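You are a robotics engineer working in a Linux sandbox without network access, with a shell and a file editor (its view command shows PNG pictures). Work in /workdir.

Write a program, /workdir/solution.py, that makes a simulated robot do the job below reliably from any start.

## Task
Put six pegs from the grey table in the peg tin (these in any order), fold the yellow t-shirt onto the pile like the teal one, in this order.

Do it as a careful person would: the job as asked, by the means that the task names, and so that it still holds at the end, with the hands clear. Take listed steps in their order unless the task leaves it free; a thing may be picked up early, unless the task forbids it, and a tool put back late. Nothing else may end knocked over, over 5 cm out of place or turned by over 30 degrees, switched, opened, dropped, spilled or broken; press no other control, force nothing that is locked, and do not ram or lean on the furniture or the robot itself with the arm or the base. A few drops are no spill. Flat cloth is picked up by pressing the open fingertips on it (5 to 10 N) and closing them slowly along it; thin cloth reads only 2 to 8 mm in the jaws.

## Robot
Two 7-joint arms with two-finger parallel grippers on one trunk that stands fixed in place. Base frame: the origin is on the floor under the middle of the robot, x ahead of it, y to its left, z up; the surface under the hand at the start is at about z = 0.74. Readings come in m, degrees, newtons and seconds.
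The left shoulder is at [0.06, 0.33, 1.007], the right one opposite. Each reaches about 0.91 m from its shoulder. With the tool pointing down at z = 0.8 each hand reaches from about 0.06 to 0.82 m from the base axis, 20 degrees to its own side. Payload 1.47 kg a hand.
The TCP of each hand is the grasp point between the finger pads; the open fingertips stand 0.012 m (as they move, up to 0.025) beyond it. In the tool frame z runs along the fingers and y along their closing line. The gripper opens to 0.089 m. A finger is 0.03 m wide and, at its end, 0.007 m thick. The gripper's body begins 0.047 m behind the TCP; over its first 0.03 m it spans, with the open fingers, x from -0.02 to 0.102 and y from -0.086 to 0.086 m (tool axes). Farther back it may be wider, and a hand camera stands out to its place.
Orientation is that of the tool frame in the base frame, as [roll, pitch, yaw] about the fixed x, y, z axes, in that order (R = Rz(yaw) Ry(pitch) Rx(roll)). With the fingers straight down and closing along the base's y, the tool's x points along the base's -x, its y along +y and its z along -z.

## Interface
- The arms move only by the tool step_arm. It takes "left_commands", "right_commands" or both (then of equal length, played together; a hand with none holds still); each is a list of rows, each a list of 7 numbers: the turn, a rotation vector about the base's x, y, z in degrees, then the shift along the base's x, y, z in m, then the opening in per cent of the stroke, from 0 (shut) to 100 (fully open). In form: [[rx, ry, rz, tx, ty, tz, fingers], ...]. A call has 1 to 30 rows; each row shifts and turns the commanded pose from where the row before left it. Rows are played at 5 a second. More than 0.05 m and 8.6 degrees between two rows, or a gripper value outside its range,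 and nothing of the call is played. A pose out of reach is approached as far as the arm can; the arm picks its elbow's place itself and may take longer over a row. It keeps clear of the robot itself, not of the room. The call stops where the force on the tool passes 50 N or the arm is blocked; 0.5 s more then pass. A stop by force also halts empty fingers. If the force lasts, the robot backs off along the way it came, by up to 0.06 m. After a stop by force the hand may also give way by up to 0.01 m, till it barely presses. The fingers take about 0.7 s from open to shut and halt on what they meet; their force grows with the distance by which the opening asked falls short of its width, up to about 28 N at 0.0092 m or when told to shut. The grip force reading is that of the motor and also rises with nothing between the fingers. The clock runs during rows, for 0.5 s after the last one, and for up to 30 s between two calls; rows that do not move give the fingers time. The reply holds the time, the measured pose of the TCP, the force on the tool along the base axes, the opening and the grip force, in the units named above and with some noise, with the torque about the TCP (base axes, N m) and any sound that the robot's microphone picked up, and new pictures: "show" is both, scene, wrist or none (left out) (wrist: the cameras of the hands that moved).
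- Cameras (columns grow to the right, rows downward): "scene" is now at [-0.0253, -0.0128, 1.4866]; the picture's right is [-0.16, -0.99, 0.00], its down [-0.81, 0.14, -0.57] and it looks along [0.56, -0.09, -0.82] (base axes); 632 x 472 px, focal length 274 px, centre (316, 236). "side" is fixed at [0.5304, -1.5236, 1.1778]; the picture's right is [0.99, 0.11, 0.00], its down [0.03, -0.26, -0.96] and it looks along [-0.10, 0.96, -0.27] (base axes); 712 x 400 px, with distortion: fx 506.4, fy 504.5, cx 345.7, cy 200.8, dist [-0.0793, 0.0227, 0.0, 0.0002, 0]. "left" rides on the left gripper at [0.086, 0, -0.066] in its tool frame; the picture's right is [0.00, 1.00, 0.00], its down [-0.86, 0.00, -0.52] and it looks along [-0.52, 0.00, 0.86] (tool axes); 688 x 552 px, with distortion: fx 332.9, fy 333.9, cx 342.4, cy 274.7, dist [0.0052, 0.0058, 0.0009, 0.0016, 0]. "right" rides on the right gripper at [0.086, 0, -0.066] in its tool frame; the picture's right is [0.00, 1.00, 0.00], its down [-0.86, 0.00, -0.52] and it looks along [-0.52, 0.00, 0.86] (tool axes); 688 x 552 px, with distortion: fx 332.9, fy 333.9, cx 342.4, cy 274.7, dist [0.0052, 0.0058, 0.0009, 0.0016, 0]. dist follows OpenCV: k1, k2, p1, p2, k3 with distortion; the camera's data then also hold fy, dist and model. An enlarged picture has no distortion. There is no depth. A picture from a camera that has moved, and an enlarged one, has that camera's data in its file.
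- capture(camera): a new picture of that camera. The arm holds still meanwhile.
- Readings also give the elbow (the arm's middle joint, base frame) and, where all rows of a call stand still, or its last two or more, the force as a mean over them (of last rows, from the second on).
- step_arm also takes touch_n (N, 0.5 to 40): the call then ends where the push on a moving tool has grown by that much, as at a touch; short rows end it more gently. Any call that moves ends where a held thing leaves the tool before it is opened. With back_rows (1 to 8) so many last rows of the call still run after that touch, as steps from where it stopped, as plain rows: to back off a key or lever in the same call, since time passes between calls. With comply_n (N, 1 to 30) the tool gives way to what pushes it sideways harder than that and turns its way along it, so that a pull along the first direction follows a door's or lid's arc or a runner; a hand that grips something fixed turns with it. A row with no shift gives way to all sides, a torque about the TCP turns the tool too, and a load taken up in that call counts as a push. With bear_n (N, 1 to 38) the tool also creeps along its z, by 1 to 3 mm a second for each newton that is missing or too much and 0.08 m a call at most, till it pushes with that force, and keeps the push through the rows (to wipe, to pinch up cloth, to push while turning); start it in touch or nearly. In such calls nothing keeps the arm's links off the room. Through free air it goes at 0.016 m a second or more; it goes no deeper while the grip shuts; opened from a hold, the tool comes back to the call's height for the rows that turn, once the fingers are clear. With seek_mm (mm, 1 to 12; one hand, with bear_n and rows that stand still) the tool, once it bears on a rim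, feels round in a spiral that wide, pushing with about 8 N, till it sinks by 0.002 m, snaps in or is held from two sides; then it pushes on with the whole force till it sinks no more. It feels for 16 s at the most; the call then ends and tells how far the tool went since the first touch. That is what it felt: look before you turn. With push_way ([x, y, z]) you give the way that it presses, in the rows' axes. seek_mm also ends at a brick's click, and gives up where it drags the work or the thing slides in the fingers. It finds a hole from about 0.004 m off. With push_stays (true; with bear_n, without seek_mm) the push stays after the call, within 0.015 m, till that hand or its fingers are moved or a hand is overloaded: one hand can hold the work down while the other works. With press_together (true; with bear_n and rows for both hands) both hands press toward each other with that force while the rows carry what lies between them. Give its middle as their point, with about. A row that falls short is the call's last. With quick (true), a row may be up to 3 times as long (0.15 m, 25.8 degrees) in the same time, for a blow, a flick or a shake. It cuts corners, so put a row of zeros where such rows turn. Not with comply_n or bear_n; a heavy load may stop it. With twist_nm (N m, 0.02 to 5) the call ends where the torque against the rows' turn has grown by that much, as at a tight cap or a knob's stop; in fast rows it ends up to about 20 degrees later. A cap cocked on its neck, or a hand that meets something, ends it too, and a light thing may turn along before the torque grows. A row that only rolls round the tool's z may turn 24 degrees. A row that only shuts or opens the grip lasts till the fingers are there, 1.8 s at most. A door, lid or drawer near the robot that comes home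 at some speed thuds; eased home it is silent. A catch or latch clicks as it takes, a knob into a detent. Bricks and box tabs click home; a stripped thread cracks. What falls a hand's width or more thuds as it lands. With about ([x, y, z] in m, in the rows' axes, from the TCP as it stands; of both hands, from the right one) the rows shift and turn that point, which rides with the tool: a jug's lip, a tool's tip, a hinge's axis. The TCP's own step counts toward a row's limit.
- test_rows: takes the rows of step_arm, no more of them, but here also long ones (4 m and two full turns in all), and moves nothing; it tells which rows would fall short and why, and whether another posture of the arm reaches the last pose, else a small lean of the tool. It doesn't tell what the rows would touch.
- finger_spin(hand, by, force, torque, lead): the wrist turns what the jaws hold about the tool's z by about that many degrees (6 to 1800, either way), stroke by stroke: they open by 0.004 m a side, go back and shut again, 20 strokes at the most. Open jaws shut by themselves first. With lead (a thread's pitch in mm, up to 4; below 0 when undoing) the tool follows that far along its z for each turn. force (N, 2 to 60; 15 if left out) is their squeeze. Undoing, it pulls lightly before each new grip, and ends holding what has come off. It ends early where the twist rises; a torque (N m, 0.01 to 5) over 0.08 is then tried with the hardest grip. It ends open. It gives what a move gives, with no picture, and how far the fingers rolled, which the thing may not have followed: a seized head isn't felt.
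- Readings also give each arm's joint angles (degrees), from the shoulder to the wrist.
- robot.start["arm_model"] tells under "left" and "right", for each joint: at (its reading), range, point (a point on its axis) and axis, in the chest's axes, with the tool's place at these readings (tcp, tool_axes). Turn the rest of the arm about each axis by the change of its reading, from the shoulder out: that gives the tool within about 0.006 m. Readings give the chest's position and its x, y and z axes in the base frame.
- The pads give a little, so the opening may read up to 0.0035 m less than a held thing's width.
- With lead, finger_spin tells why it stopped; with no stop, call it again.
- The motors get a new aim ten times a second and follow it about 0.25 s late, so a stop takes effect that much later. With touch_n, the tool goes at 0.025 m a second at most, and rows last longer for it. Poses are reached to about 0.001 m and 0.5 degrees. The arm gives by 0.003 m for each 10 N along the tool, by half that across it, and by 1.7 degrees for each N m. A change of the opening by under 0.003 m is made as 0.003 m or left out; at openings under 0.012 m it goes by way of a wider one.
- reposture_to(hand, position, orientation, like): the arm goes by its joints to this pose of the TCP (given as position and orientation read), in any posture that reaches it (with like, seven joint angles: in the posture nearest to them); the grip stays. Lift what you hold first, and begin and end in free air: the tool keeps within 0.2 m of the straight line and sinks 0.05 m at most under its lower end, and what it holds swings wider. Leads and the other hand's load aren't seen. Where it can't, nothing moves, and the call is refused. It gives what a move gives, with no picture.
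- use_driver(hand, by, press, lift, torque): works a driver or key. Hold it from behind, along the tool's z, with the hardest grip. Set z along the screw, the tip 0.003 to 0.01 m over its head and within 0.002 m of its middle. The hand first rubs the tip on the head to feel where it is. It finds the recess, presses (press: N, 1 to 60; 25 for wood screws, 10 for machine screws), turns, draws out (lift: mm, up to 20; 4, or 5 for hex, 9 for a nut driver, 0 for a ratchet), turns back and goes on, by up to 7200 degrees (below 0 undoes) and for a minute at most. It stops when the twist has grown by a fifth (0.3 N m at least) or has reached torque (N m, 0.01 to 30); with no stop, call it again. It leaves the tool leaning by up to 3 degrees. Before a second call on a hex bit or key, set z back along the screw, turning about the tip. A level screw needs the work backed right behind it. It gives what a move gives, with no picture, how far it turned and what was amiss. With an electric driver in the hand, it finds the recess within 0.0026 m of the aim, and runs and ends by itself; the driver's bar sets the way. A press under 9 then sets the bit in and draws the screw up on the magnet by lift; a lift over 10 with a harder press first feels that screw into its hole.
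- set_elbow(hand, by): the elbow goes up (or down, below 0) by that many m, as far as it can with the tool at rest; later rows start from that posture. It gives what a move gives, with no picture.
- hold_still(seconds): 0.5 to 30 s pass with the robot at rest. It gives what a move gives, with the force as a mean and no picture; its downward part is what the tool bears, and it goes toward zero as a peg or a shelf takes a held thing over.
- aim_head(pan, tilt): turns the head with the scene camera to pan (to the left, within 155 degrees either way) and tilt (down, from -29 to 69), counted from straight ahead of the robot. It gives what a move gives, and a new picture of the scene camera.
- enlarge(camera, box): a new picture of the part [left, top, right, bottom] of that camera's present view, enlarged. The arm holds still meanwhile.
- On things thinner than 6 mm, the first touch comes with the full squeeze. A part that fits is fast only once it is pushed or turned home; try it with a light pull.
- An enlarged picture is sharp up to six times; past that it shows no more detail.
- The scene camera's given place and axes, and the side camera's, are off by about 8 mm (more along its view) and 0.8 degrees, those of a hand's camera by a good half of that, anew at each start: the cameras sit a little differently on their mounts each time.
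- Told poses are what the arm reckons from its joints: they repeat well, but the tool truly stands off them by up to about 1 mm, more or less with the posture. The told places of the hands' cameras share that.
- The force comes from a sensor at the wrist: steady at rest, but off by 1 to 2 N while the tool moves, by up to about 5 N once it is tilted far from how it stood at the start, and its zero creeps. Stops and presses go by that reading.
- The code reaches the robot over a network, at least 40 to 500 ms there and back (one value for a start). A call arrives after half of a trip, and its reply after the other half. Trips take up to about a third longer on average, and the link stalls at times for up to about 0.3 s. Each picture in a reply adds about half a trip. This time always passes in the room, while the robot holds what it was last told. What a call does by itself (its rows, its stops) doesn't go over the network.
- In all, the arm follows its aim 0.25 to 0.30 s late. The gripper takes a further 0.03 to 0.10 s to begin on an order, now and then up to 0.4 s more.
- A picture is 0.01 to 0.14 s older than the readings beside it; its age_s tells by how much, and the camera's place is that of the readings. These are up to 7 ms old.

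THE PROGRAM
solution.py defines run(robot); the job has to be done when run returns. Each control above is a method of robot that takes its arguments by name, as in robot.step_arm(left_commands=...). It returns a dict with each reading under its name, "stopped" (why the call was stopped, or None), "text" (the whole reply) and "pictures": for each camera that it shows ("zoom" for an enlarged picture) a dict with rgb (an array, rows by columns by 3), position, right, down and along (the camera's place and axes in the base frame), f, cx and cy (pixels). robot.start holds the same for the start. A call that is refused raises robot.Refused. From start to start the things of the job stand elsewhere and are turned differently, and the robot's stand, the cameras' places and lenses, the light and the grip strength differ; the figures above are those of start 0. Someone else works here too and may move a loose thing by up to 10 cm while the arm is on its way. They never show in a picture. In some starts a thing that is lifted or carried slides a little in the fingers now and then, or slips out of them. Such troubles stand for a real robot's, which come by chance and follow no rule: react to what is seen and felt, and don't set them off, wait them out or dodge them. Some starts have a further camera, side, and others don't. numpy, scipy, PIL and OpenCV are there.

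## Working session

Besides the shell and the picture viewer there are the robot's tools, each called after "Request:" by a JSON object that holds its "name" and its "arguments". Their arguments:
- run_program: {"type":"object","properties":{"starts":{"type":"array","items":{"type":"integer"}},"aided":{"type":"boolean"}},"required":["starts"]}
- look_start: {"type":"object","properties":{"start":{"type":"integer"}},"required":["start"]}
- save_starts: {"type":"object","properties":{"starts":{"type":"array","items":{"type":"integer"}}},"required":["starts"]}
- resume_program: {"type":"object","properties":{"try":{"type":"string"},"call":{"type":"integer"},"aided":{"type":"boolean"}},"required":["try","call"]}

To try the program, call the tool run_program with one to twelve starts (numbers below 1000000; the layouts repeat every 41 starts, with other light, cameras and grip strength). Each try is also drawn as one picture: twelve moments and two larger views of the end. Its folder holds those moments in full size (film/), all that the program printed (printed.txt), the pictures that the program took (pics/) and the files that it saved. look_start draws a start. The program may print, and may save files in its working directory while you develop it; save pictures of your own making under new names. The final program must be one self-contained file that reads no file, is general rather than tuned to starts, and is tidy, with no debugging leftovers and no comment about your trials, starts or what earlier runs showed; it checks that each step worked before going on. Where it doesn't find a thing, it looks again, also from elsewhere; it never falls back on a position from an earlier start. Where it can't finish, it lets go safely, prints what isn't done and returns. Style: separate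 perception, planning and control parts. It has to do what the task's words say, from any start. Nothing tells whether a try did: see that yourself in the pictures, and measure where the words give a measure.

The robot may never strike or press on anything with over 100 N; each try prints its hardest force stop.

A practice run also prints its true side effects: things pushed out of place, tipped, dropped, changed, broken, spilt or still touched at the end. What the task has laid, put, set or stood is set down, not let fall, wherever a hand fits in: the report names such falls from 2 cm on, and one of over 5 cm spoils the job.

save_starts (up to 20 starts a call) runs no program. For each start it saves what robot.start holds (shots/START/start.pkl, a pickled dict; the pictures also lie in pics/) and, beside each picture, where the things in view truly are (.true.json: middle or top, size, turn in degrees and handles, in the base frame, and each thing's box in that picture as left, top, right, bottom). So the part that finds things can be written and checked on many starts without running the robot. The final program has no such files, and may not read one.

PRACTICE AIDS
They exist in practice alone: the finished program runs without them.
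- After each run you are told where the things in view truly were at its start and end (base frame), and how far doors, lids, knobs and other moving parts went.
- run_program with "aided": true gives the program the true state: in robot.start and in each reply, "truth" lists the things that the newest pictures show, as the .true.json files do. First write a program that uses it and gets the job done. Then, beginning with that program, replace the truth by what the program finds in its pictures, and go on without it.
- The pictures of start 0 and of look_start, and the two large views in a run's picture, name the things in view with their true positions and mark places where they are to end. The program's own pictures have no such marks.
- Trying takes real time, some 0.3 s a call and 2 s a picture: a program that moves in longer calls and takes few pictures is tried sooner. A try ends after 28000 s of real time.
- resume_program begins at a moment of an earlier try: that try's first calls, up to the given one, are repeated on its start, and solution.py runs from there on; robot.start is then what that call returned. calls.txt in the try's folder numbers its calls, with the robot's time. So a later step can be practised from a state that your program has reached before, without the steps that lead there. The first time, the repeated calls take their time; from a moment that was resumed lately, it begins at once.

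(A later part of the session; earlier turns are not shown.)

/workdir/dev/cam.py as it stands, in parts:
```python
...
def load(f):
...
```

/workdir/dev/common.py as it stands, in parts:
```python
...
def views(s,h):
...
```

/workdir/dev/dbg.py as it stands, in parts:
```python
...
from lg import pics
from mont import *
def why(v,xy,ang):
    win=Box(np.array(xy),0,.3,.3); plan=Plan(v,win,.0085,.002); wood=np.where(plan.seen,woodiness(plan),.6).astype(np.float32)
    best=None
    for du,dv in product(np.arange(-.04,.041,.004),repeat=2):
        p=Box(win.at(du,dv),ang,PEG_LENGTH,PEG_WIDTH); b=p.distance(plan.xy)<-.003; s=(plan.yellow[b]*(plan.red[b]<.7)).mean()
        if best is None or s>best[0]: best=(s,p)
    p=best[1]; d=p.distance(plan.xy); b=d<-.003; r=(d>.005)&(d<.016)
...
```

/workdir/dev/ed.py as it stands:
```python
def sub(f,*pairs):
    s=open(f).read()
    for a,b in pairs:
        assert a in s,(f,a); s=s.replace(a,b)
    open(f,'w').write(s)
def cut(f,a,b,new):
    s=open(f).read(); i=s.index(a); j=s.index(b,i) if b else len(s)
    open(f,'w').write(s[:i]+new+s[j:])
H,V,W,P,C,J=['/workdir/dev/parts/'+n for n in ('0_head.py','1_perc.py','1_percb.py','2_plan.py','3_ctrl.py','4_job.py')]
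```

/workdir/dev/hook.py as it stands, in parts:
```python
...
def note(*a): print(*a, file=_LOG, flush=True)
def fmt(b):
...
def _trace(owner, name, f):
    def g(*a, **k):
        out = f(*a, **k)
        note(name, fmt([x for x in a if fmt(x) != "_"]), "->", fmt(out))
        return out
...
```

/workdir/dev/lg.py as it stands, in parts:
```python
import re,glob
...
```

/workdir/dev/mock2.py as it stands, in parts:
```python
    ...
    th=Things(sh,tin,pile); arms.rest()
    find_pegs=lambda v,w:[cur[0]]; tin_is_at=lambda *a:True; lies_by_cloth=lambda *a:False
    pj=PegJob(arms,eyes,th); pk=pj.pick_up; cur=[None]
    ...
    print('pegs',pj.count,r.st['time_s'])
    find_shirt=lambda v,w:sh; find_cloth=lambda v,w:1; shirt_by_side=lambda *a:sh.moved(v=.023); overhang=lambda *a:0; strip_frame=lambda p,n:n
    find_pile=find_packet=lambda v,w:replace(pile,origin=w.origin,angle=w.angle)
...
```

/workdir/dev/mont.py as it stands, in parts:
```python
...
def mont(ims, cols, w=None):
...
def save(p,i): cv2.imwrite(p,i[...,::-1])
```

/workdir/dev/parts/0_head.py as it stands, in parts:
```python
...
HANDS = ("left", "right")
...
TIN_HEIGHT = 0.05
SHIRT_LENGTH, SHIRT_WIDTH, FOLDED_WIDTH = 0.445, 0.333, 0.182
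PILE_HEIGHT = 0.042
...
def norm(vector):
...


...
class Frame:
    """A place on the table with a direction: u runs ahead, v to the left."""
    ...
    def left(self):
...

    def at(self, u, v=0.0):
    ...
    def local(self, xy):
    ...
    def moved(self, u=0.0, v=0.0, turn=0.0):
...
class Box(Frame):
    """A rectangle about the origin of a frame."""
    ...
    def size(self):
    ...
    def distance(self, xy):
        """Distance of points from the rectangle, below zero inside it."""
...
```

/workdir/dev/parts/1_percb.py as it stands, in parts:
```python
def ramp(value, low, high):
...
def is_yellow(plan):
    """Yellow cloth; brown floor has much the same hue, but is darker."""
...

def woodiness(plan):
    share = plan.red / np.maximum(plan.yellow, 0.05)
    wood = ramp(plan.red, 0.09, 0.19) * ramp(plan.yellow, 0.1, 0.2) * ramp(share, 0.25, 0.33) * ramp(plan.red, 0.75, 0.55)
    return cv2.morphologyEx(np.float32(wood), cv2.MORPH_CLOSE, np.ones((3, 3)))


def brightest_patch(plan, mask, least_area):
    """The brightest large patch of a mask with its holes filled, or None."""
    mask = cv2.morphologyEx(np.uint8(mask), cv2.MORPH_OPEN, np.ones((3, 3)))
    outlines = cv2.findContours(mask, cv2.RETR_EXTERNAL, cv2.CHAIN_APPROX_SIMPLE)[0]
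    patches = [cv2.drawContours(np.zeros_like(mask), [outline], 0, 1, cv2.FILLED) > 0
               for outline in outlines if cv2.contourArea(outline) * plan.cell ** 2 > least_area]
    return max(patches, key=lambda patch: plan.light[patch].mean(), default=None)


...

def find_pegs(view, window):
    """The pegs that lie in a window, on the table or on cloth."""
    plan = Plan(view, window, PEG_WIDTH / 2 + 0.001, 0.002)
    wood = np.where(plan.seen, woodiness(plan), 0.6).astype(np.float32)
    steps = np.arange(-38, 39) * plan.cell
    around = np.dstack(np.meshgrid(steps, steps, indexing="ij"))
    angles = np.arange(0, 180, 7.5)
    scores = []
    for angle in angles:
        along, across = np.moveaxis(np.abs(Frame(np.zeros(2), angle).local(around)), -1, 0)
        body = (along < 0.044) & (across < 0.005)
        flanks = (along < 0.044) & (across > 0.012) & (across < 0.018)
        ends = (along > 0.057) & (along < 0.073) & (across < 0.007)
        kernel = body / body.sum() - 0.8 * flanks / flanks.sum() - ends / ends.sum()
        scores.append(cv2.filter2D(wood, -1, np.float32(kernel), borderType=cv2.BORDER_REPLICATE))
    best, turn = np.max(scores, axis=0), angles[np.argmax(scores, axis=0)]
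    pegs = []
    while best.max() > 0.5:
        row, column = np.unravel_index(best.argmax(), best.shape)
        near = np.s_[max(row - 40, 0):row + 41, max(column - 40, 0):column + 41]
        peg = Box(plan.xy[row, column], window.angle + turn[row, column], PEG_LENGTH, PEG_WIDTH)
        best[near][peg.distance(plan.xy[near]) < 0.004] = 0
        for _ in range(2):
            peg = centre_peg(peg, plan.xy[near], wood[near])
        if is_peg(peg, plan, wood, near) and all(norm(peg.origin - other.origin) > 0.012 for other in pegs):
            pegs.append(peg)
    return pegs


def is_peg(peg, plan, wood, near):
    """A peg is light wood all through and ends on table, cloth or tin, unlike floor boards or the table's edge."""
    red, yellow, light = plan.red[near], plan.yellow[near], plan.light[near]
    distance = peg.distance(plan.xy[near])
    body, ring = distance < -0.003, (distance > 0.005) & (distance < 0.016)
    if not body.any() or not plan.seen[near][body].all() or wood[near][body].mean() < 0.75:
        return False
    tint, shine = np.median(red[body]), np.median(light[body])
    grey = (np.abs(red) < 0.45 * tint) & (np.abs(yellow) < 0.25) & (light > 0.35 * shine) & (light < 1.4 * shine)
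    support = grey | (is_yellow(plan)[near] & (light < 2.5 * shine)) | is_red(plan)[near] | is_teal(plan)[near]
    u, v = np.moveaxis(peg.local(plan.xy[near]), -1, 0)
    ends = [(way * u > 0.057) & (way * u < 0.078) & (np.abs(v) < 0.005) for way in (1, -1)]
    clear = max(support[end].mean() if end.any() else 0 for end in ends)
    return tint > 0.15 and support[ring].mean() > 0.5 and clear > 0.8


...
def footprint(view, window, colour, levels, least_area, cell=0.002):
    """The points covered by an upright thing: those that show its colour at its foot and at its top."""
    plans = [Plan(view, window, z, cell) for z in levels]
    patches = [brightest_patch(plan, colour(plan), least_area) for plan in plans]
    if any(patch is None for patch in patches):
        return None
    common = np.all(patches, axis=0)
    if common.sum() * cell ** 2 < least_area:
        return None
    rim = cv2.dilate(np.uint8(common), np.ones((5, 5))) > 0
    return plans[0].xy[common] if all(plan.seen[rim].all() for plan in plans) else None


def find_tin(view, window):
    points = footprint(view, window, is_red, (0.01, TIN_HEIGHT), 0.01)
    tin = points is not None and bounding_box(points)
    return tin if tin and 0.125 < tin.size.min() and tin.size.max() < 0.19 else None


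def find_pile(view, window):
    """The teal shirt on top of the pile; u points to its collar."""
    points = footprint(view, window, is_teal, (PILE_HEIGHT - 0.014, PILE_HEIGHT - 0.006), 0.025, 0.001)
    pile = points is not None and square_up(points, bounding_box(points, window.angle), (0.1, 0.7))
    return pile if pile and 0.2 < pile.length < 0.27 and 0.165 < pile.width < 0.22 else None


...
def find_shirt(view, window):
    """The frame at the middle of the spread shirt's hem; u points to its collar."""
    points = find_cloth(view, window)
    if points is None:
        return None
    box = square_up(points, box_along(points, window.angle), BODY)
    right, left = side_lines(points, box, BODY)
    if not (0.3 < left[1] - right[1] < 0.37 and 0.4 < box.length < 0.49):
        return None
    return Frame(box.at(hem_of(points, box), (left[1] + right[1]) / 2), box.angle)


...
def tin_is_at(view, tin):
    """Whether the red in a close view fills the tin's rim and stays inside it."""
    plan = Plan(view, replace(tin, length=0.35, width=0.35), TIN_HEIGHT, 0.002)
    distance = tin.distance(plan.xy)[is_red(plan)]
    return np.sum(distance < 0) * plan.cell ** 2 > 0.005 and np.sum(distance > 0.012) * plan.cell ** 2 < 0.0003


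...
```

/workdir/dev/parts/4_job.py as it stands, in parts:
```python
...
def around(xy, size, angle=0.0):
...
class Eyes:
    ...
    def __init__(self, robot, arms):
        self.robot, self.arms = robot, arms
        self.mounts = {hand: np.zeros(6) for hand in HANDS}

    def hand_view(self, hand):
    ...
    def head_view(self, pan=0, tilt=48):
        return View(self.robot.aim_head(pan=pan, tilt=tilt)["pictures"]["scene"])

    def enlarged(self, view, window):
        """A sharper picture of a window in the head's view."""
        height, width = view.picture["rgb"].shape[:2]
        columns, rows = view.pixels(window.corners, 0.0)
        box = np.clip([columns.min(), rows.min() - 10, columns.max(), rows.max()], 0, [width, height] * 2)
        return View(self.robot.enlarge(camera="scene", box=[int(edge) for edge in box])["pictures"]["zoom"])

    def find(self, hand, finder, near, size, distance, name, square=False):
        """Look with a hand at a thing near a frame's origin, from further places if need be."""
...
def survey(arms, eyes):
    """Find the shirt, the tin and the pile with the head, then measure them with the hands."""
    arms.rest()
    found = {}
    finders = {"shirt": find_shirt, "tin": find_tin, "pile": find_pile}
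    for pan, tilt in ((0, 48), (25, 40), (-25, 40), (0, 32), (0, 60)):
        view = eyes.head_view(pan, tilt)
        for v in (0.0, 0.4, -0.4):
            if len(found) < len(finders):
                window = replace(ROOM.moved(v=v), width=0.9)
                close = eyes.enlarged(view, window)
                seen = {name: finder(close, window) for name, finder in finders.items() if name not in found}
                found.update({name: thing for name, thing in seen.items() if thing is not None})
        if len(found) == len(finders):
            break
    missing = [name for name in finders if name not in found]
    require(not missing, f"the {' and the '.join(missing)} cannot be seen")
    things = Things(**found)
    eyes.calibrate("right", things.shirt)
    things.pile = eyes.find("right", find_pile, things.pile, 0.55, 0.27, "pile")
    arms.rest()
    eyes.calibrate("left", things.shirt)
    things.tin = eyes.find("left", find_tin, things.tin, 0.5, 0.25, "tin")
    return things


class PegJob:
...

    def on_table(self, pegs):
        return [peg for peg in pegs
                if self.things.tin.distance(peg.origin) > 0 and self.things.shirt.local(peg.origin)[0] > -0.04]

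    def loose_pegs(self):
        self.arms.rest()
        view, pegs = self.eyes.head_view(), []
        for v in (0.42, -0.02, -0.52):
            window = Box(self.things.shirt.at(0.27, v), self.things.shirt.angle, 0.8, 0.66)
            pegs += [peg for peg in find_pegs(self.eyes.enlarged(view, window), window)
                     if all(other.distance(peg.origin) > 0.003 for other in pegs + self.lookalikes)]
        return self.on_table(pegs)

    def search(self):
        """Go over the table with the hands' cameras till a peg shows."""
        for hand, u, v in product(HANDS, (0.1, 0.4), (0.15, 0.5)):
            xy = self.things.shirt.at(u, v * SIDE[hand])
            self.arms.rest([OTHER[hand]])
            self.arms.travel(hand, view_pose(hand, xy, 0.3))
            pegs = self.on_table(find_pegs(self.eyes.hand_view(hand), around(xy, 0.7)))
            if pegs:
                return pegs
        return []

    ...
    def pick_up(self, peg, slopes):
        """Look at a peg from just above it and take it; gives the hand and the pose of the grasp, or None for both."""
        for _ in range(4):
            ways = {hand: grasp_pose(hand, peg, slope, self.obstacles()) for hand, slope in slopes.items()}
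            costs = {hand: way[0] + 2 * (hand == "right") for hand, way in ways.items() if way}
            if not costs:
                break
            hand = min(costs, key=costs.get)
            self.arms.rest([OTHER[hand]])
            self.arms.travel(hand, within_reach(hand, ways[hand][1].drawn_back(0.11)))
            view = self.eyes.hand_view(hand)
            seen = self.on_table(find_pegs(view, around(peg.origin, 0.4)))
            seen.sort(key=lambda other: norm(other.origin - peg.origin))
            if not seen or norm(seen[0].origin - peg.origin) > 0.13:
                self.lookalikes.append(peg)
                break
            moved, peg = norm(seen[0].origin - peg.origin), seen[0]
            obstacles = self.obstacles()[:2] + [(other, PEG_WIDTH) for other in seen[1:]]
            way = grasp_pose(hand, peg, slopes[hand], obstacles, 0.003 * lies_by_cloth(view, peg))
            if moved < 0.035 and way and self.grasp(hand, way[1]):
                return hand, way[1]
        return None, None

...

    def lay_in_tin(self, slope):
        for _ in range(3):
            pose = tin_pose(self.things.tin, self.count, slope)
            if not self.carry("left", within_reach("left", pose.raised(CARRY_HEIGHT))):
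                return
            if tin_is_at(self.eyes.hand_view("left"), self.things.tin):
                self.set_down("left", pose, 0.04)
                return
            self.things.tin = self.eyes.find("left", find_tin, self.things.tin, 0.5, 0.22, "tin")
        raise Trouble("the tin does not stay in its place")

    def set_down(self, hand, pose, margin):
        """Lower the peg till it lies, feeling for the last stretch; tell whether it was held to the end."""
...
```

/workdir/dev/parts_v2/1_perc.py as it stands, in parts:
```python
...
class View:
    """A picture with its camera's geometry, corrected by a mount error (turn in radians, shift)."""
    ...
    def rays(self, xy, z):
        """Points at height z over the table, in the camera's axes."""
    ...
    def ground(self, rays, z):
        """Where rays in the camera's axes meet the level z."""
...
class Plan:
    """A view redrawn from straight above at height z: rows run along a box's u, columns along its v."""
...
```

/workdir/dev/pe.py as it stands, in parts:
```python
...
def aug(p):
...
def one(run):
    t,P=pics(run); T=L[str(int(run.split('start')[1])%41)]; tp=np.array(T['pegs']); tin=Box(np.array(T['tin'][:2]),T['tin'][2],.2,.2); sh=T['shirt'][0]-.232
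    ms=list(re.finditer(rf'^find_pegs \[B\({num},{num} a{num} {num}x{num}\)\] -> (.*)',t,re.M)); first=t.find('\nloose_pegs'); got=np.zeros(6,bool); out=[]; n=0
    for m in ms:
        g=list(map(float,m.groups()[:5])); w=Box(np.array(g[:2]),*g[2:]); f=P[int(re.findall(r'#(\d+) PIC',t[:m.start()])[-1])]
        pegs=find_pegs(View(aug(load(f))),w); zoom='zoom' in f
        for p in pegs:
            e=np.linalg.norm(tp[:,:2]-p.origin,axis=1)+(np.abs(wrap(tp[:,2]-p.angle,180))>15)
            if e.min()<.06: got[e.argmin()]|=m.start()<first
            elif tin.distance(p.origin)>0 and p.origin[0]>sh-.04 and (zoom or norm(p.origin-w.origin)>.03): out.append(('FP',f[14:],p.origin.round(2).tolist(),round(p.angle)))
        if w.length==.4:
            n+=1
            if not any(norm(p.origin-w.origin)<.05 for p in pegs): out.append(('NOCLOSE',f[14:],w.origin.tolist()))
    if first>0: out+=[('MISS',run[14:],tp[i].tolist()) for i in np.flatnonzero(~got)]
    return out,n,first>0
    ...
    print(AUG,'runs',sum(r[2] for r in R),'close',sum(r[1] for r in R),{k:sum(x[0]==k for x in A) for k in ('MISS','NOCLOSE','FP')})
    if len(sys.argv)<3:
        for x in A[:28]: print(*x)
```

```bash
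cd /workdir/dev; python3 - <<'E'
from ed import *
sub('pe.py',("tin=Box(np.array(T['tin'][:2]),T['tin'][2],.2,.2); sh","q=re.findall(rf'^find_tin.*-> B\\({num},{num} a{num}',t,re.M); tin=Box(np.array(q[-1][:2],float),float(q[-1][2]),.2,.2) if q else None; sh"))
E
export OMP_NUM_THREADS=1 OPENBLAS_NUM_THREADS=1; python3 pe.py 2>&1 | tail -30 | cut -c1-150; for a in dark bright warm; do python3 pe.py $a q 2>&1 | tail -1; done
```

```text
 runs 47 close 404 {'MISS': 8, 'NOCLOSE': 22, 'FP': 8}
FP 011_start119/pics/058_left.png [0.84, 0.41] 93
NOCLOSE 011_start119/pics/058_left.png [0.773, 0.375]
NOCLOSE 011_start119/pics/125_left.png [0.522, -0.355]
NOCLOSE 011_start83/pics/100_left.png [0.462, -0.249]
NOCLOSE 011_start83/pics/119_left.png [0.417, -0.349]
FP 011_start83/pics/155_zoom.png [0.48, -0.32] -155
FP 012_start143/pics/197_zoom.png [0.43, 0.24] 98
MISS 012_start143 [0.604, 0.422, -5.0]
NOCLOSE 012_start146/pics/189_left.png [0.925, 0.437]
NOCLOSE 012_start146/pics/197_left.png [0.925, 0.437]
NOCLOSE 012_start146/pics/205_left.png [0.925, 0.437]
NOCLOSE 012_start146/pics/213_left.png [0.925, 0.437]
NOCLOSE 012_start146/pics/221_left.png [0.925, 0.437]
NOCLOSE 012_start149/pics/146_right.png [0.487, -0.577]
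NOCLOSE 012_start149/pics/183_right.png [0.465, -0.655]
FP 012_start149/pics/188_zoom.png [0.56, -0.6] 153
MISS 012_start151 [0.348, -0.693, 135.0]
NOCLOSE 012_start160/pics/086_left.png [0.864, 0.413]
NOCLOSE 012_start160/pics/148_left.png [0.864, 0.413]
NOCLOSE 012_start160/pics/163_left.png [0.864, 0.412]
NOCLOSE 012_start160/pics/177_left.png [0.864, 0.412]
NOCLOSE 012_start160/pics/191_left.png [0.864, 0.412]
NOCLOSE 012_start160/pics/205_left.png [0.864, 0.412]
MISS 012_start163 [0.296, 0.475, 148.0]
NOCLOSE 014_start168/pics/223_left.png [0.875, 0.368]
MISS 014_start168 [0.613, 0.357, -30.0]
MISS 014_start168 [0.717, 0.284, -97.0]
NOCLOSE 014_start175/pics/099_left.png [0.499, 0.532]
dark runs 47 close 404 {'MISS': 20, 'NOCLOSE': 21, 'FP': 6}
bright runs 47 close 404 {'MISS': 32, 'NOCLOSE': 53, 'FP': 7}
warm runs 47 close 404 {'MISS': 12, 'NOCLOSE': 44, 'FP': 10}
```

```bash
cd /workdir/dev; cat > e6.py <<'E'
from ed import *
cut(W,"def woodiness(","def brightest_patch",'''def is_grey(plan):
    """The table, which looks bluish where it lies in the dark."""
    return plan.seen & (plan.red > -0.45) & (plan.red < 0.12) & (np.abs(plan.yellow) < 0.25)


def woodiness(plan):
    """Wood is redder than the yellow cloth; away from the cloth it is enough to be warmer than the table nearby."""
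    grey, reach = np.float32(is_grey(plan) * plan.light), 0.02 / plan.cell
    weight = cv2.GaussianBlur(grey, (0, 0), reach) + 0.5
    red, yellow = (tint - cv2.GaussianBlur(np.float32(grey * tint), (0, 0), reach) / weight for tint in (plan.red, plan.yellow))
    warm = ramp(red, 0.07, 0.15) * ramp(yellow, 0.08, 0.18) * ramp(plan.red, 0.75, 0.55)
    cloth = cv2.dilate(cv2.morphologyEx(np.uint8(is_yellow(plan)), cv2.MORPH_OPEN, np.ones((15, 15))), np.ones((5, 5)))
    cloth |= cv2.morphologyEx(cloth, cv2.MORPH_CLOSE, np.ones((15, 15)))
    redder = ramp(plan.red / np.maximum(plan.yellow, 0.05), 0.25, 0.33)
    return cv2.morphologyEx(np.float32(warm * np.where(cloth, redder, 1)), cv2.MORPH_CLOSE, np.ones((3, 3)))


''')
sub(W,("""    red, yellow, light = plan.red[near], plan.yellow[near], plan.light[near]
""","""    light = plan.light[near] + 15
"""),("""    tint, shine = np.median(red[body]), np.median(light[body])
    grey = (np.abs(red) < 0.45 * tint) & (np.abs(yellow) < 0.25) & (light > 0.35 * shine) & (light < 1.4 * shine)
""","""    tint, shine = np.median(plan.red[near][body]), np.median(light[body])
    grey = is_grey(plan)[near] & (plan.red[near] < 0.45 * tint) & (light > 0.35 * shine) & (light < 1.4 * shine)
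"""),("return tint > 0.15 and","return tint > 0.12 and"))
E
cp parts/1_percb.py /tmp/1_percb_old.py; python3 e6.py
export OMP_NUM_THREADS=1 OPENBLAS_NUM_THREADS=1; python3 pe.py 2>&1 | grep -v "start146\|start160" | tail -30 | cut -c1-150; for a in dark bright warm; do python3 pe.py $a q 2>&1 | tail -1; done
```

```text
 runs 47 close 404 {'MISS': 6, 'NOCLOSE': 22, 'FP': 67}
FP 011_start102/pics/130_left.png [0.46, -0.09] 95
FP 011_start102/pics/164_left.png [0.46, -0.09] 95
FP 011_start103/pics/082_left.png [0.53, 0.38] -146
FP 011_start104/pics/139_left.png [0.46, -0.04] 93
FP 011_start119/pics/058_left.png [0.84, 0.41] 93
NOCLOSE 011_start119/pics/058_left.png [0.773, 0.375]
NOCLOSE 011_start119/pics/125_left.png [0.522, -0.355]
FP 011_start119/pics/170_left.png [0.62, 0.16] 173
FP 011_start119/pics/200_left.png [0.62, 0.16] 176
FP 011_start119/pics/215_left.png [0.62, 0.16] 180
FP 011_start119/pics/229_left.png [0.62, 0.16] 176
NOCLOSE 011_start83/pics/100_left.png [0.462, -0.249]
FP 011_start83/pics/119_left.png [0.48, -0.31] -154
NOCLOSE 011_start83/pics/119_left.png [0.417, -0.349]
FP 011_start83/pics/138_left.png [0.36, -0.04] 103
FP 011_start83/pics/155_zoom.png [0.48, -0.32] -155
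FP 011_start83/pics/172_left.png [0.36, -0.04] 102
FP 011_start83/pics/172_left.png [0.37, -0.07] 118
FP 011_start86/pics/043_zoom.png [0.59, -0.06] 99
FP 011_start86/pics/174_zoom.png [0.6, -0.06] 98
FP 011_start97/pics/040_zoom.png [0.68, 0.09] 103
MISS 012_start143 [0.604, 0.422, -5.0]
FP 012_start144/pics/084_left.png [0.53, 0.38] -146
dark runs 47 close 404 {'MISS': 7, 'NOCLOSE': 18, 'FP': 95}
bright runs 47 close 404 {'MISS': 24, 'NOCLOSE': 45, 'FP': 35}
warm runs 47 close 404 {'MISS': 7, 'NOCLOSE': 39, 'FP': 65}
```

```bash
cd /workdir/dev; python3 - <<'E'
from ed import *
sub(W,("""    cloth = cv2.dilate(cv2.morphologyEx(np.uint8(is_yellow(plan)), cv2.MORPH_OPEN, np.ones((15, 15))), np.ones((5, 5)))
    cloth |= cv2.morphologyEx(cloth, cv2.MORPH_CLOSE, np.ones((15, 15)))
""","""    _, patches, measures, _ = cv2.connectedComponentsWithStats(cv2.dilate(np.uint8(is_yellow(plan)), np.ones((5, 5))))
    cloth = np.uint8((patches > 0) & (measures[patches, cv2.CC_STAT_AREA] * plan.cell ** 2 > 0.007))
    cloth = cv2.morphologyEx(cloth, cv2.MORPH_CLOSE, np.ones((25, 25)))
"""))
sub('pe.py',("    if len(sys.argv)<3:\n","""    from mont import *
    ims=[]
    for x in [x for x in A if x[0]=='FP'][:24]:
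        im=Plan(View(aug(load('/workdir/runs/'+x[1]))),Box(np.array(x[2]),0,.2,.2),.008,.00125).rgb[::-1,::-1].copy(); cv2.putText(im,x[1].split('start')[1][:-4].replace('/pics/',' '),(2,12),0,.4,(255,0,255),1); ims.append(im)
    if ims and len(sys.argv)<3: save('m0.png',mont(ims,8))
    if len(sys.argv)<3:
"""),("for x in A[:28]: print(*x)","for x in [x for x in A if x[0]=='MISS']: print(*x)"))
E
export OMP_NUM_THREADS=1 OPENBLAS_NUM_THREADS=1; python3 pe.py 2>&1 | tail -30 | cut -c1-150; for a in dark; do python3 pe.py $a q 2>&1 | tail -1; done
```

```text
 runs 47 close 404 {'MISS': 6, 'NOCLOSE': 22, 'FP': 231}
MISS 012_start143 [0.604, 0.422, -5.0]
MISS 012_start151 [0.348, -0.693, 135.0]
MISS 012_start163 [0.296, 0.475, 148.0]
MISS 014_start168 [0.717, 0.284, -97.0]
MISS 014_start201 [0.772, 0.375, 86.0]
MISS 015_start209 [0.717, 0.284, -97.0]
dark runs 47 close 404 {'MISS': 7, 'NOCLOSE': 18, 'FP': 235}
```

View /workdir/dev/m0.png

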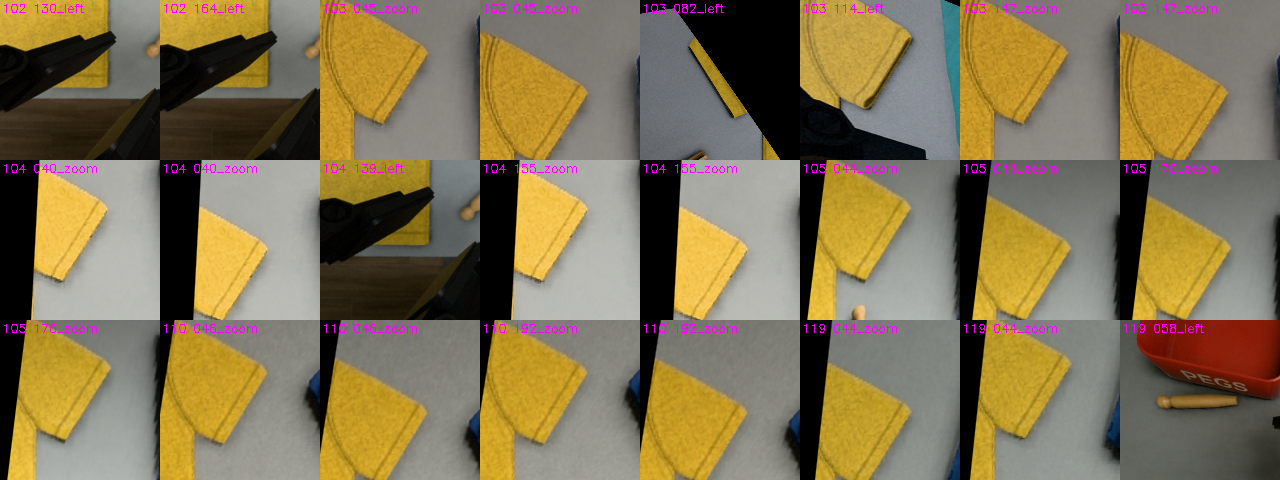

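```bash
cd /workdir/dev; cat > e7.py <<'E'
from ed import *
cut(W,"def woodiness(","def brightest_patch",'''def woodiness(plan, shirt):
    """Wood is warmer than the table nearby; on and beside the shirt it also has to be redder than the cloth."""
    grey, reach = np.float32(is_grey(plan) * plan.light), 0.02 / plan.cell
    weight = cv2.GaussianBlur(grey, (0, 0), reach) + 0.5
    red, yellow = (tint - cv2.GaussianBlur(np.float32(grey * tint), (0, 0), reach) / weight
                   for tint in (plan.red, plan.yellow))
    warm = ramp(red, 0.07, 0.15) * ramp(yellow, 0.08, 0.18) * ramp(plan.red, 0.75, 0.55)
    redder = ramp(plan.red / np.maximum(plan.yellow, 0.05), 0.25, 0.33)
    by_shirt = Box(shirt.at(SHIRT_LENGTH / 2), shirt.angle, SHIRT_LENGTH, SLEEVE_SPAN).distance(plan.xy) < 0.03
    return cv2.morphologyEx(np.float32(warm * np.where(by_shirt, redder, 1)), cv2.MORPH_CLOSE, np.ones((3, 3)))


''')
sub(H,("SHIRT_LENGTH, SHIRT_WIDTH, FOLDED_WIDTH = 0.445, 0.333, 0.182","SHIRT_LENGTH, SHIRT_WIDTH, SLEEVE_SPAN, FOLDED_WIDTH = 0.445, 0.333, 0.505, 0.182"))
sub(W,("def find_pegs(view, window):","def find_pegs(view, window, shirt):"),("woodiness(plan), 0.6","woodiness(plan, shirt), 0.6"),
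("""    rim = cv2.dilate(np.uint8(common), np.ones((5, 5))) > 0
    return plans[0].xy[common] if all(plan.seen[rim].all() for plan in plans) else None
""","""    rim = cv2.dilate(np.uint8(common), np.ones((5, 5))) > 0
    whole = all(plan.seen[rim].all() for plan in plans) and rim.sum() == rim[1:-1, 1:-1].sum()
    return plans[0].xy[common] if whole else None
"""),
("0.125 < tin.size.min() and tin.size.max() < 0.19","0.12 < tin.size.min() and tin.size.max() < 0.195"),
("0.2 < pile.length < 0.27 and 0.165 < pile.width < 0.22","0.18 < pile.length < 0.27 and 0.15 < pile.width < 0.22"),
("0.3 < left[1] - right[1] < 0.37 and 0.4 < box.length < 0.49","0.29 < left[1] - right[1] < 0.38 and 0.38 < box.length < 0.52"),
("plan.cell ** 2 < 0.0003","plan.cell ** 2 < 0.0008"))
open(V,'a').write('''

def align(sightings):
    """The mount error of the head's camera, from (view, place as seen, place as measured, height) of some things."""
    spread = np.array([0.014] * 3 + [0.008] * 3)

    def misfit(mount):
        gaps = [View(view.picture, mount).ground(view.rays(seen[None], z), z)[0] - measured
                for view, seen, measured, z in sightings]
        return np.concatenate([*gaps, 0.005 * mount / spread])

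    return least_squares(misfit, np.zeros(6), x_scale=spread).x
''')
sub(J,("""        self.mounts = {hand: np.zeros(6) for hand in HANDS}
""","""        self.mounts = {camera: np.zeros(6) for camera in (*HANDS, "scene")}
"""),("""["pictures"]["scene"])""","""["pictures"]["scene"], self.mounts["scene"])"""),
("""        return View(self.robot.enlarge(camera="scene", box=[int(edge) for edge in box])["pictures"]["zoom"])
""","""        reply = self.robot.enlarge(camera="scene", box=[int(edge) for edge in box])
        return View(reply["pictures"]["zoom"], self.mounts["scene"])
"""),
("""    found = {}
""","""    found, views = {}, {}
"""),
("""                seen = {name: finder(close, window) for name, finder in finders.items() if name not in found}
                found.update({name: thing for name, thing in seen.items() if thing is not None})
""","""                for name in finders.keys() - found.keys():
                    thing = finders[name](close, window)
                    if thing is not None:
                        found[name], views[name] = thing, close
"""),
("""    things.tin = eyes.find("left", find_tin, things.tin, 0.5, 0.25, "tin")
""","""    things.shirt = eyes.find("left", find_shirt, things.shirt.moved(0.22), 0.75, 0.4, "shirt", square=True)
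    things.tin = eyes.find("left", find_tin, things.tin, 0.5, 0.25, "tin")
    eyes.mounts["scene"] = align([(views[name], found[name].origin, getattr(things, name).origin, z)
                                  for name, z in (("shirt", 0.0), ("tin", 0.03), ("pile", 0.03))])
"""),
("""            pegs += [peg for peg in find_pegs(self.eyes.enlarged(view, window), window)
""","""            pegs += [peg for peg in self.pegs_in(self.eyes.enlarged(view, window), window)
"""),("        return self.on_table(pegs)\n","        return pegs\n"),
("self.on_table(find_pegs(self.eyes.hand_view(hand), around(xy, 0.7)))","self.pegs_in(self.eyes.hand_view(hand), around(xy, 0.7))"),
("self.on_table(find_pegs(view, around(peg.origin, 0.4)))","self.pegs_in(view, around(peg.origin, 0.4))"),
("""    def on_table(self, pegs):
        return [peg for peg in pegs
                if self.things.tin.distance(peg.origin) > 0 and self.things.shirt.local(peg.origin)[0] > -0.04]
""","""    def pegs_in(self, view, window):
        \"\"\"The pegs in a view that lie on the table and not in the tin.\"\"\"
        return [peg for peg in find_pegs(view, window, self.things.shirt)
                if self.things.tin.distance(peg.origin) > 0 and self.things.shirt.local(peg.origin)[0] > -0.04]
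"""),
("""            if tin_is_at(self.eyes.hand_view("left"), self.things.tin):
                self.set_down("left", pose, 0.04)
                return
            self.things.tin = self.eyes.find("left", find_tin, self.things.tin, 0.5, 0.22, "tin")
""","""            if stayed or tin_is_at(self.eyes.hand_view("left"), self.things.tin):
                self.set_down("left", pose, 0.04)
                return
            tin = self.eyes.find("left", find_tin, self.things.tin, 0.5, 0.22, "tin")
            stayed, self.things.tin = norm(tin.origin - self.things.tin.origin) < 0.01, tin
"""),("""    def lay_in_tin(self, slope):
""","""    def lay_in_tin(self, slope):
        stayed = False
"""))
sub('pe.py',("pegs=find_pegs(View(aug(load(f))),w); zoom='zoom' in f","zoom='zoom' in f; q=re.search(rf'^find_shirt.*-> F\\({num},{num} a{num}',t,re.M); fr=Frame(np.array(q.groups()[:2],float),float(q[3])) if zoom else Frame(np.array([sh,T['shirt'][1]]),0); pegs=find_pegs(View(aug(load(f))),w,fr)"))
sub('hook.py',("shirt_by_side","align shirt_by_side"),("note(name, fmt([x for x in a if fmt(x) != \"_\"]), \"->\", fmt(out))","note(name, fmt([x for x in a[:2 if name == 'find_pegs' else 9] if fmt(x) != \"_\" and name != 'calibrate']), \"->\", fmt(out))"))
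sub('mock2.py',("find_pegs=lambda v,w:","find_pegs=lambda v,w,s:"))
E
python3 e7.py; export OMP_NUM_THREADS=1 OPENBLAS_NUM_THREADS=1; python3 pe.py 2>&1 | tail -30 | cut -c1-150; for a in dark bright warm; do python3 pe.py $a q 2>&1 | tail -1; done
```

```text
 runs 47 close 404 {'MISS': 6, 'NOCLOSE': 22, 'FP': 11}
MISS 012_start143 [0.604, 0.422, -5.0]
MISS 012_start151 [0.348, -0.693, 135.0]
MISS 012_start163 [0.296, 0.475, 148.0]
MISS 014_start168 [0.717, 0.284, -97.0]
MISS 014_start201 [0.772, 0.375, 86.0]
MISS 015_start209 [0.717, 0.284, -97.0]
dark runs 47 close 404 {'MISS': 7, 'NOCLOSE': 18, 'FP': 27}
bright runs 47 close 404 {'MISS': 24, 'NOCLOSE': 46, 'FP': 11}
warm runs 47 close 404 {'MISS': 7, 'NOCLOSE': 39, 'FP': 9}
```

View /workdir/dev/m0.png

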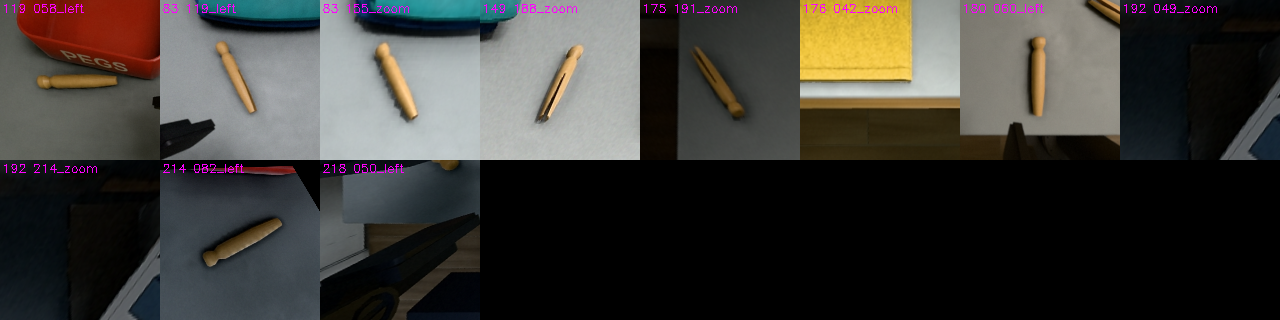

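```bash
cd /workdir/dev; wc -l parts/*; cat parts/0_head.py parts/1_perc.py
```

```text
  102 parts/0_head.py
  116 parts/1_perc.py
  229 parts/1_percb.py
  406 parts/2_plan.py
  132 parts/3_ctrl.py
  369 parts/4_job.py
 1354 total
"""Put six pegs in the peg tin, then fold the yellow t-shirt onto the pile.

Lengths are in metres and angles in degrees, in the base frame unless a Frame is named.
"""
from dataclasses import dataclass, replace
from functools import partial
from itertools import cycle, product

import cv2
import numpy as np
from scipy.optimize import least_squares
from scipy.sparse.csgraph import dijkstra
from scipy.spatial.transform import Rotation

HANDS = ("left", "right")
OTHER = {"left": "right", "right": "left"}
SIDE = {"left": 1.0, "right": -1.0}
SHOULDER = {hand: np.array([0.06, 0.33 * SIDE[hand], 1.007]) for hand in HANDS}
STROKE = 0.0888
TIP = 0.0245  # how far nearly shut fingertips stand beyond the TCP

TABLE = 0.74
PEG_COUNT = 6
PEG_LENGTH, PEG_WIDTH = 0.098, 0.015
TIN_HEIGHT = 0.05
SHIRT_LENGTH, SHIRT_WIDTH, SLEEVE_SPAN, FOLDED_WIDTH = 0.445, 0.333, 0.505, 0.182
PILE_HEIGHT = 0.042
PILE_SIZE = (0.229, 0.189)
CREEP = 0.06  # the share of its way by which a shirt on the sliding pile runs ahead of it
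BODY = (0.05, 0.5)  # the share of the shirt's length, from the hem, where its sides are straight


class Trouble(Exception):
    """A step did not work."""


def require(condition, complaint):
    if not condition:
        raise Trouble(complaint)


# ------------------------------------------------------------------ geometry

def wrap(angle, period=360.0):
    return (angle + period / 2) % period - period / 2


def unit(angle):
    return np.array([np.cos(np.radians(angle)), np.sin(np.radians(angle))])


def heading(vector):
    return float(np.degrees(np.arctan2(vector[1], vector[0])))


def norm(vector):
    return float(np.linalg.norm(vector))


@dataclass(frozen=True)
class Frame:
    """A place on the table with a direction: u runs ahead, v to the left."""
    origin: np.ndarray
    angle: float = 0.0

    @property
    def ahead(self):
        return unit(self.angle)

    @property
    def left(self):
        return unit(self.angle + 90)

    def at(self, u, v=0.0):
        return self.origin + np.multiply.outer(u, self.ahead) + np.multiply.outer(v, self.left)

    def local(self, xy):
        return (np.asarray(xy) - self.origin) @ np.array([self.ahead, self.left]).T

    def moved(self, u=0.0, v=0.0, turn=0.0):
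        return replace(self, origin=self.at(u, v), angle=self.angle + turn)


@dataclass(frozen=True)
class Box(Frame):
    """A rectangle about the origin of a frame."""
    length: float = 0.0
    width: float = 0.0

    @property
    def size(self):
        return np.array([self.length, self.width])

    @property
    def corners(self):
        return self.at(np.array([1, 1, -1, -1]) * self.length / 2, np.array([1, -1, -1, 1]) * self.width / 2)

    def distance(self, xy):
        """Distance of points from the rectangle, below zero inside it."""
        beyond = np.abs(self.local(xy)) - self.size / 2
        return np.linalg.norm(np.maximum(beyond, 0), axis=-1) + np.minimum(beyond.max(axis=-1), 0)


# ---------------------------------------------------------------- perception

class View:
    """A picture with its camera's geometry, corrected by a mount error (turn in radians, shift)."""

    def __init__(self, picture, mount=np.zeros(6)):
        self.picture = picture
        told = Rotation.from_matrix([picture["right"], picture["down"], picture["along"]])
        self.axes = (Rotation.from_rotvec(mount[:3]) * told).as_matrix()
        self.place = np.array(picture["position"]) + told.inv().apply(mount[3:])

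    def rays(self, xy, z):
        """Points at height z over the table, in the camera's axes."""
        return (np.concatenate([xy, np.full_like(xy[..., :1], TABLE + z)], -1) - self.place) @ self.axes.T

    def ground(self, rays, z):
        """Where rays in the camera's axes meet the level z."""
        rays = rays @ self.axes
        return self.place[:2] + rays[:, :2] * ((TABLE + z - self.place[2]) / rays[:, 2:])

    def pixels(self, xy, z):
        rays, picture = self.rays(xy, z), self.picture
        x, y = np.moveaxis(np.clip(rays[..., :2] / np.maximum(rays[..., 2:], 1e-3), -3, 3), -1, 0)
        k1, k2, p1, p2, k3 = picture.get("dist", (0,) * 5)
        r2 = x * x + y * y
        gain = 1 + r2 * (k1 + r2 * (k2 + r2 * k3))
        column = x * gain + 2 * p1 * x * y + p2 * (r2 + 2 * x * x)
        row = y * gain + 2 * p2 * x * y + p1 * (r2 + 2 * y * y)
        return (np.float32(column * picture["f"] + picture["cx"]),
                np.float32(row * picture.get("fy", picture["f"]) + picture["cy"]))


def chroma(rgb):
    """Log ratios of red to green and green to blue, which hardly change with the light's strength."""
    log = np.log(np.float32(rgb) + 4)
    return log[..., :2] - log[..., 1:]


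def grey_point(rgb):
    """The colour cast of a picture, read off its grey parts."""
    small = cv2.resize(rgb, None, fx=0.25, fy=0.25, interpolation=cv2.INTER_AREA).reshape(-1, 3)
    tint = chroma(small)
    grey = (np.linalg.norm(tint, axis=1) < 0.28) & (small.max(axis=1) > 25) & (small.max(axis=1) < 245)
    return np.median(tint[grey], axis=0) if grey.sum() > 300 else np.zeros(2)


class Plan:
    """A view redrawn from straight above at height z: rows run along a box's u, columns along its v."""

    def __init__(self, view, window, z, cell=0.001):
        self.window, self.cell = window, cell
        u, v = np.meshgrid(*(np.arange(-side / 2, side / 2, cell) for side in window.size), indexing="ij")
        self.xy = window.at(u, v)
        columns, rows = view.pixels(self.xy, z)
        rgb = view.picture["rgb"]
        self.rgb = cv2.remap(rgb, columns, rows, cv2.INTER_LINEAR)
        self.seen = (columns > 1) & (rows > 1) & (columns < rgb.shape[1] - 2) & (rows < rgb.shape[0] - 2)
        self.light = np.float32(self.rgb.max(axis=2))
        tint = chroma(cv2.GaussianBlur(np.float32(self.rgb), (0, 0), 0.8)) - grey_point(rgb)
        self.red, self.yellow = np.moveaxis(tint * self.seen[..., None], -1, 0)

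    def place(self, cells):
        """Places of (row, column) pairs."""
        local = np.asarray(cells) * self.cell - self.window.size / 2
        return self.window.at(local[..., 0], local[..., 1])


def calibrate(pictures, window):
    """The mount error of a hand camera that makes its pictures of the flat shirt agree."""
    level = 0.004
    sift = cv2.SIFT_create(3000, contrastThreshold=0.02)
    views, marks = [View(picture) for picture in pictures], []
    for view in views:
        plan = Plan(view, window, level)
        cloth = cv2.dilate(np.uint8(plan.yellow > 0.7), np.ones((5, 5))) & cv2.erode(np.uint8(plan.seen), np.ones((15, 15)))
        grey = cv2.createCLAHE(3.0).apply(plan.rgb[..., 1])
        points, codes = sift.detectAndCompute(grey, cloth)
        marks.append((plan.place([point.pt[::-1] for point in points]) if len(points) > 1 else None, codes))
    pairs = []
    for i, (first, first_codes) in enumerate(marks):
        for j, (second, second_codes) in enumerate(marks[:i]):
            if first is None or second is None:
                continue
            near = np.uint8(np.linalg.norm(first[:, None] - second, axis=2) < 0.03)
            found = [(two[0].queryIdx, two[0].trainIdx)
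                     for two in cv2.BFMatcher().knnMatch(first_codes, second_codes, 2, mask=near)
                     if len(two) == 2 and two[0].distance < 0.7 * two[1].distance]
            if len(found) >= 10:
                a, b = np.transpose(found)
                pairs.append((i, views[i].rays(first[a], level), j, views[j].rays(second[b], level)))
    if len(pairs) < 2:
        return None
    spread = np.array([0.008] * 3 + [0.004] * 3)

    def misfit(mount):
        views = [View(picture, mount) for picture in pictures]
        gaps = [(views[i].ground(a, level) - views[j].ground(b, level)).ravel() for i, a, j, b in pairs]
        return np.concatenate([*gaps, 0.001 * mount / spread])

    mount = np.zeros(6)
    for scale in (0.004, 0.001):
        mount = least_squares(misfit, mount, loss="cauchy", f_scale=scale, x_scale=spread).x
    return mount if np.median(np.abs(misfit(mount))) < 0.0015 else None


def align(sightings):
    """The mount error of the head's camera, from (view, place as seen, place as measured, height) of some things."""
    spread = np.array([0.014] * 3 + [0.008] * 3)

    def misfit(mount):
        gaps = [View(view.picture, mount).ground(view.rays(seen[None], z), z)[0] - measured
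                for view, seen, measured, z in sightings]
        return np.concatenate([*gaps, 0.005 * mount / spread])

    return least_squares(misfit, np.zeros(6), x_scale=spread).x
```

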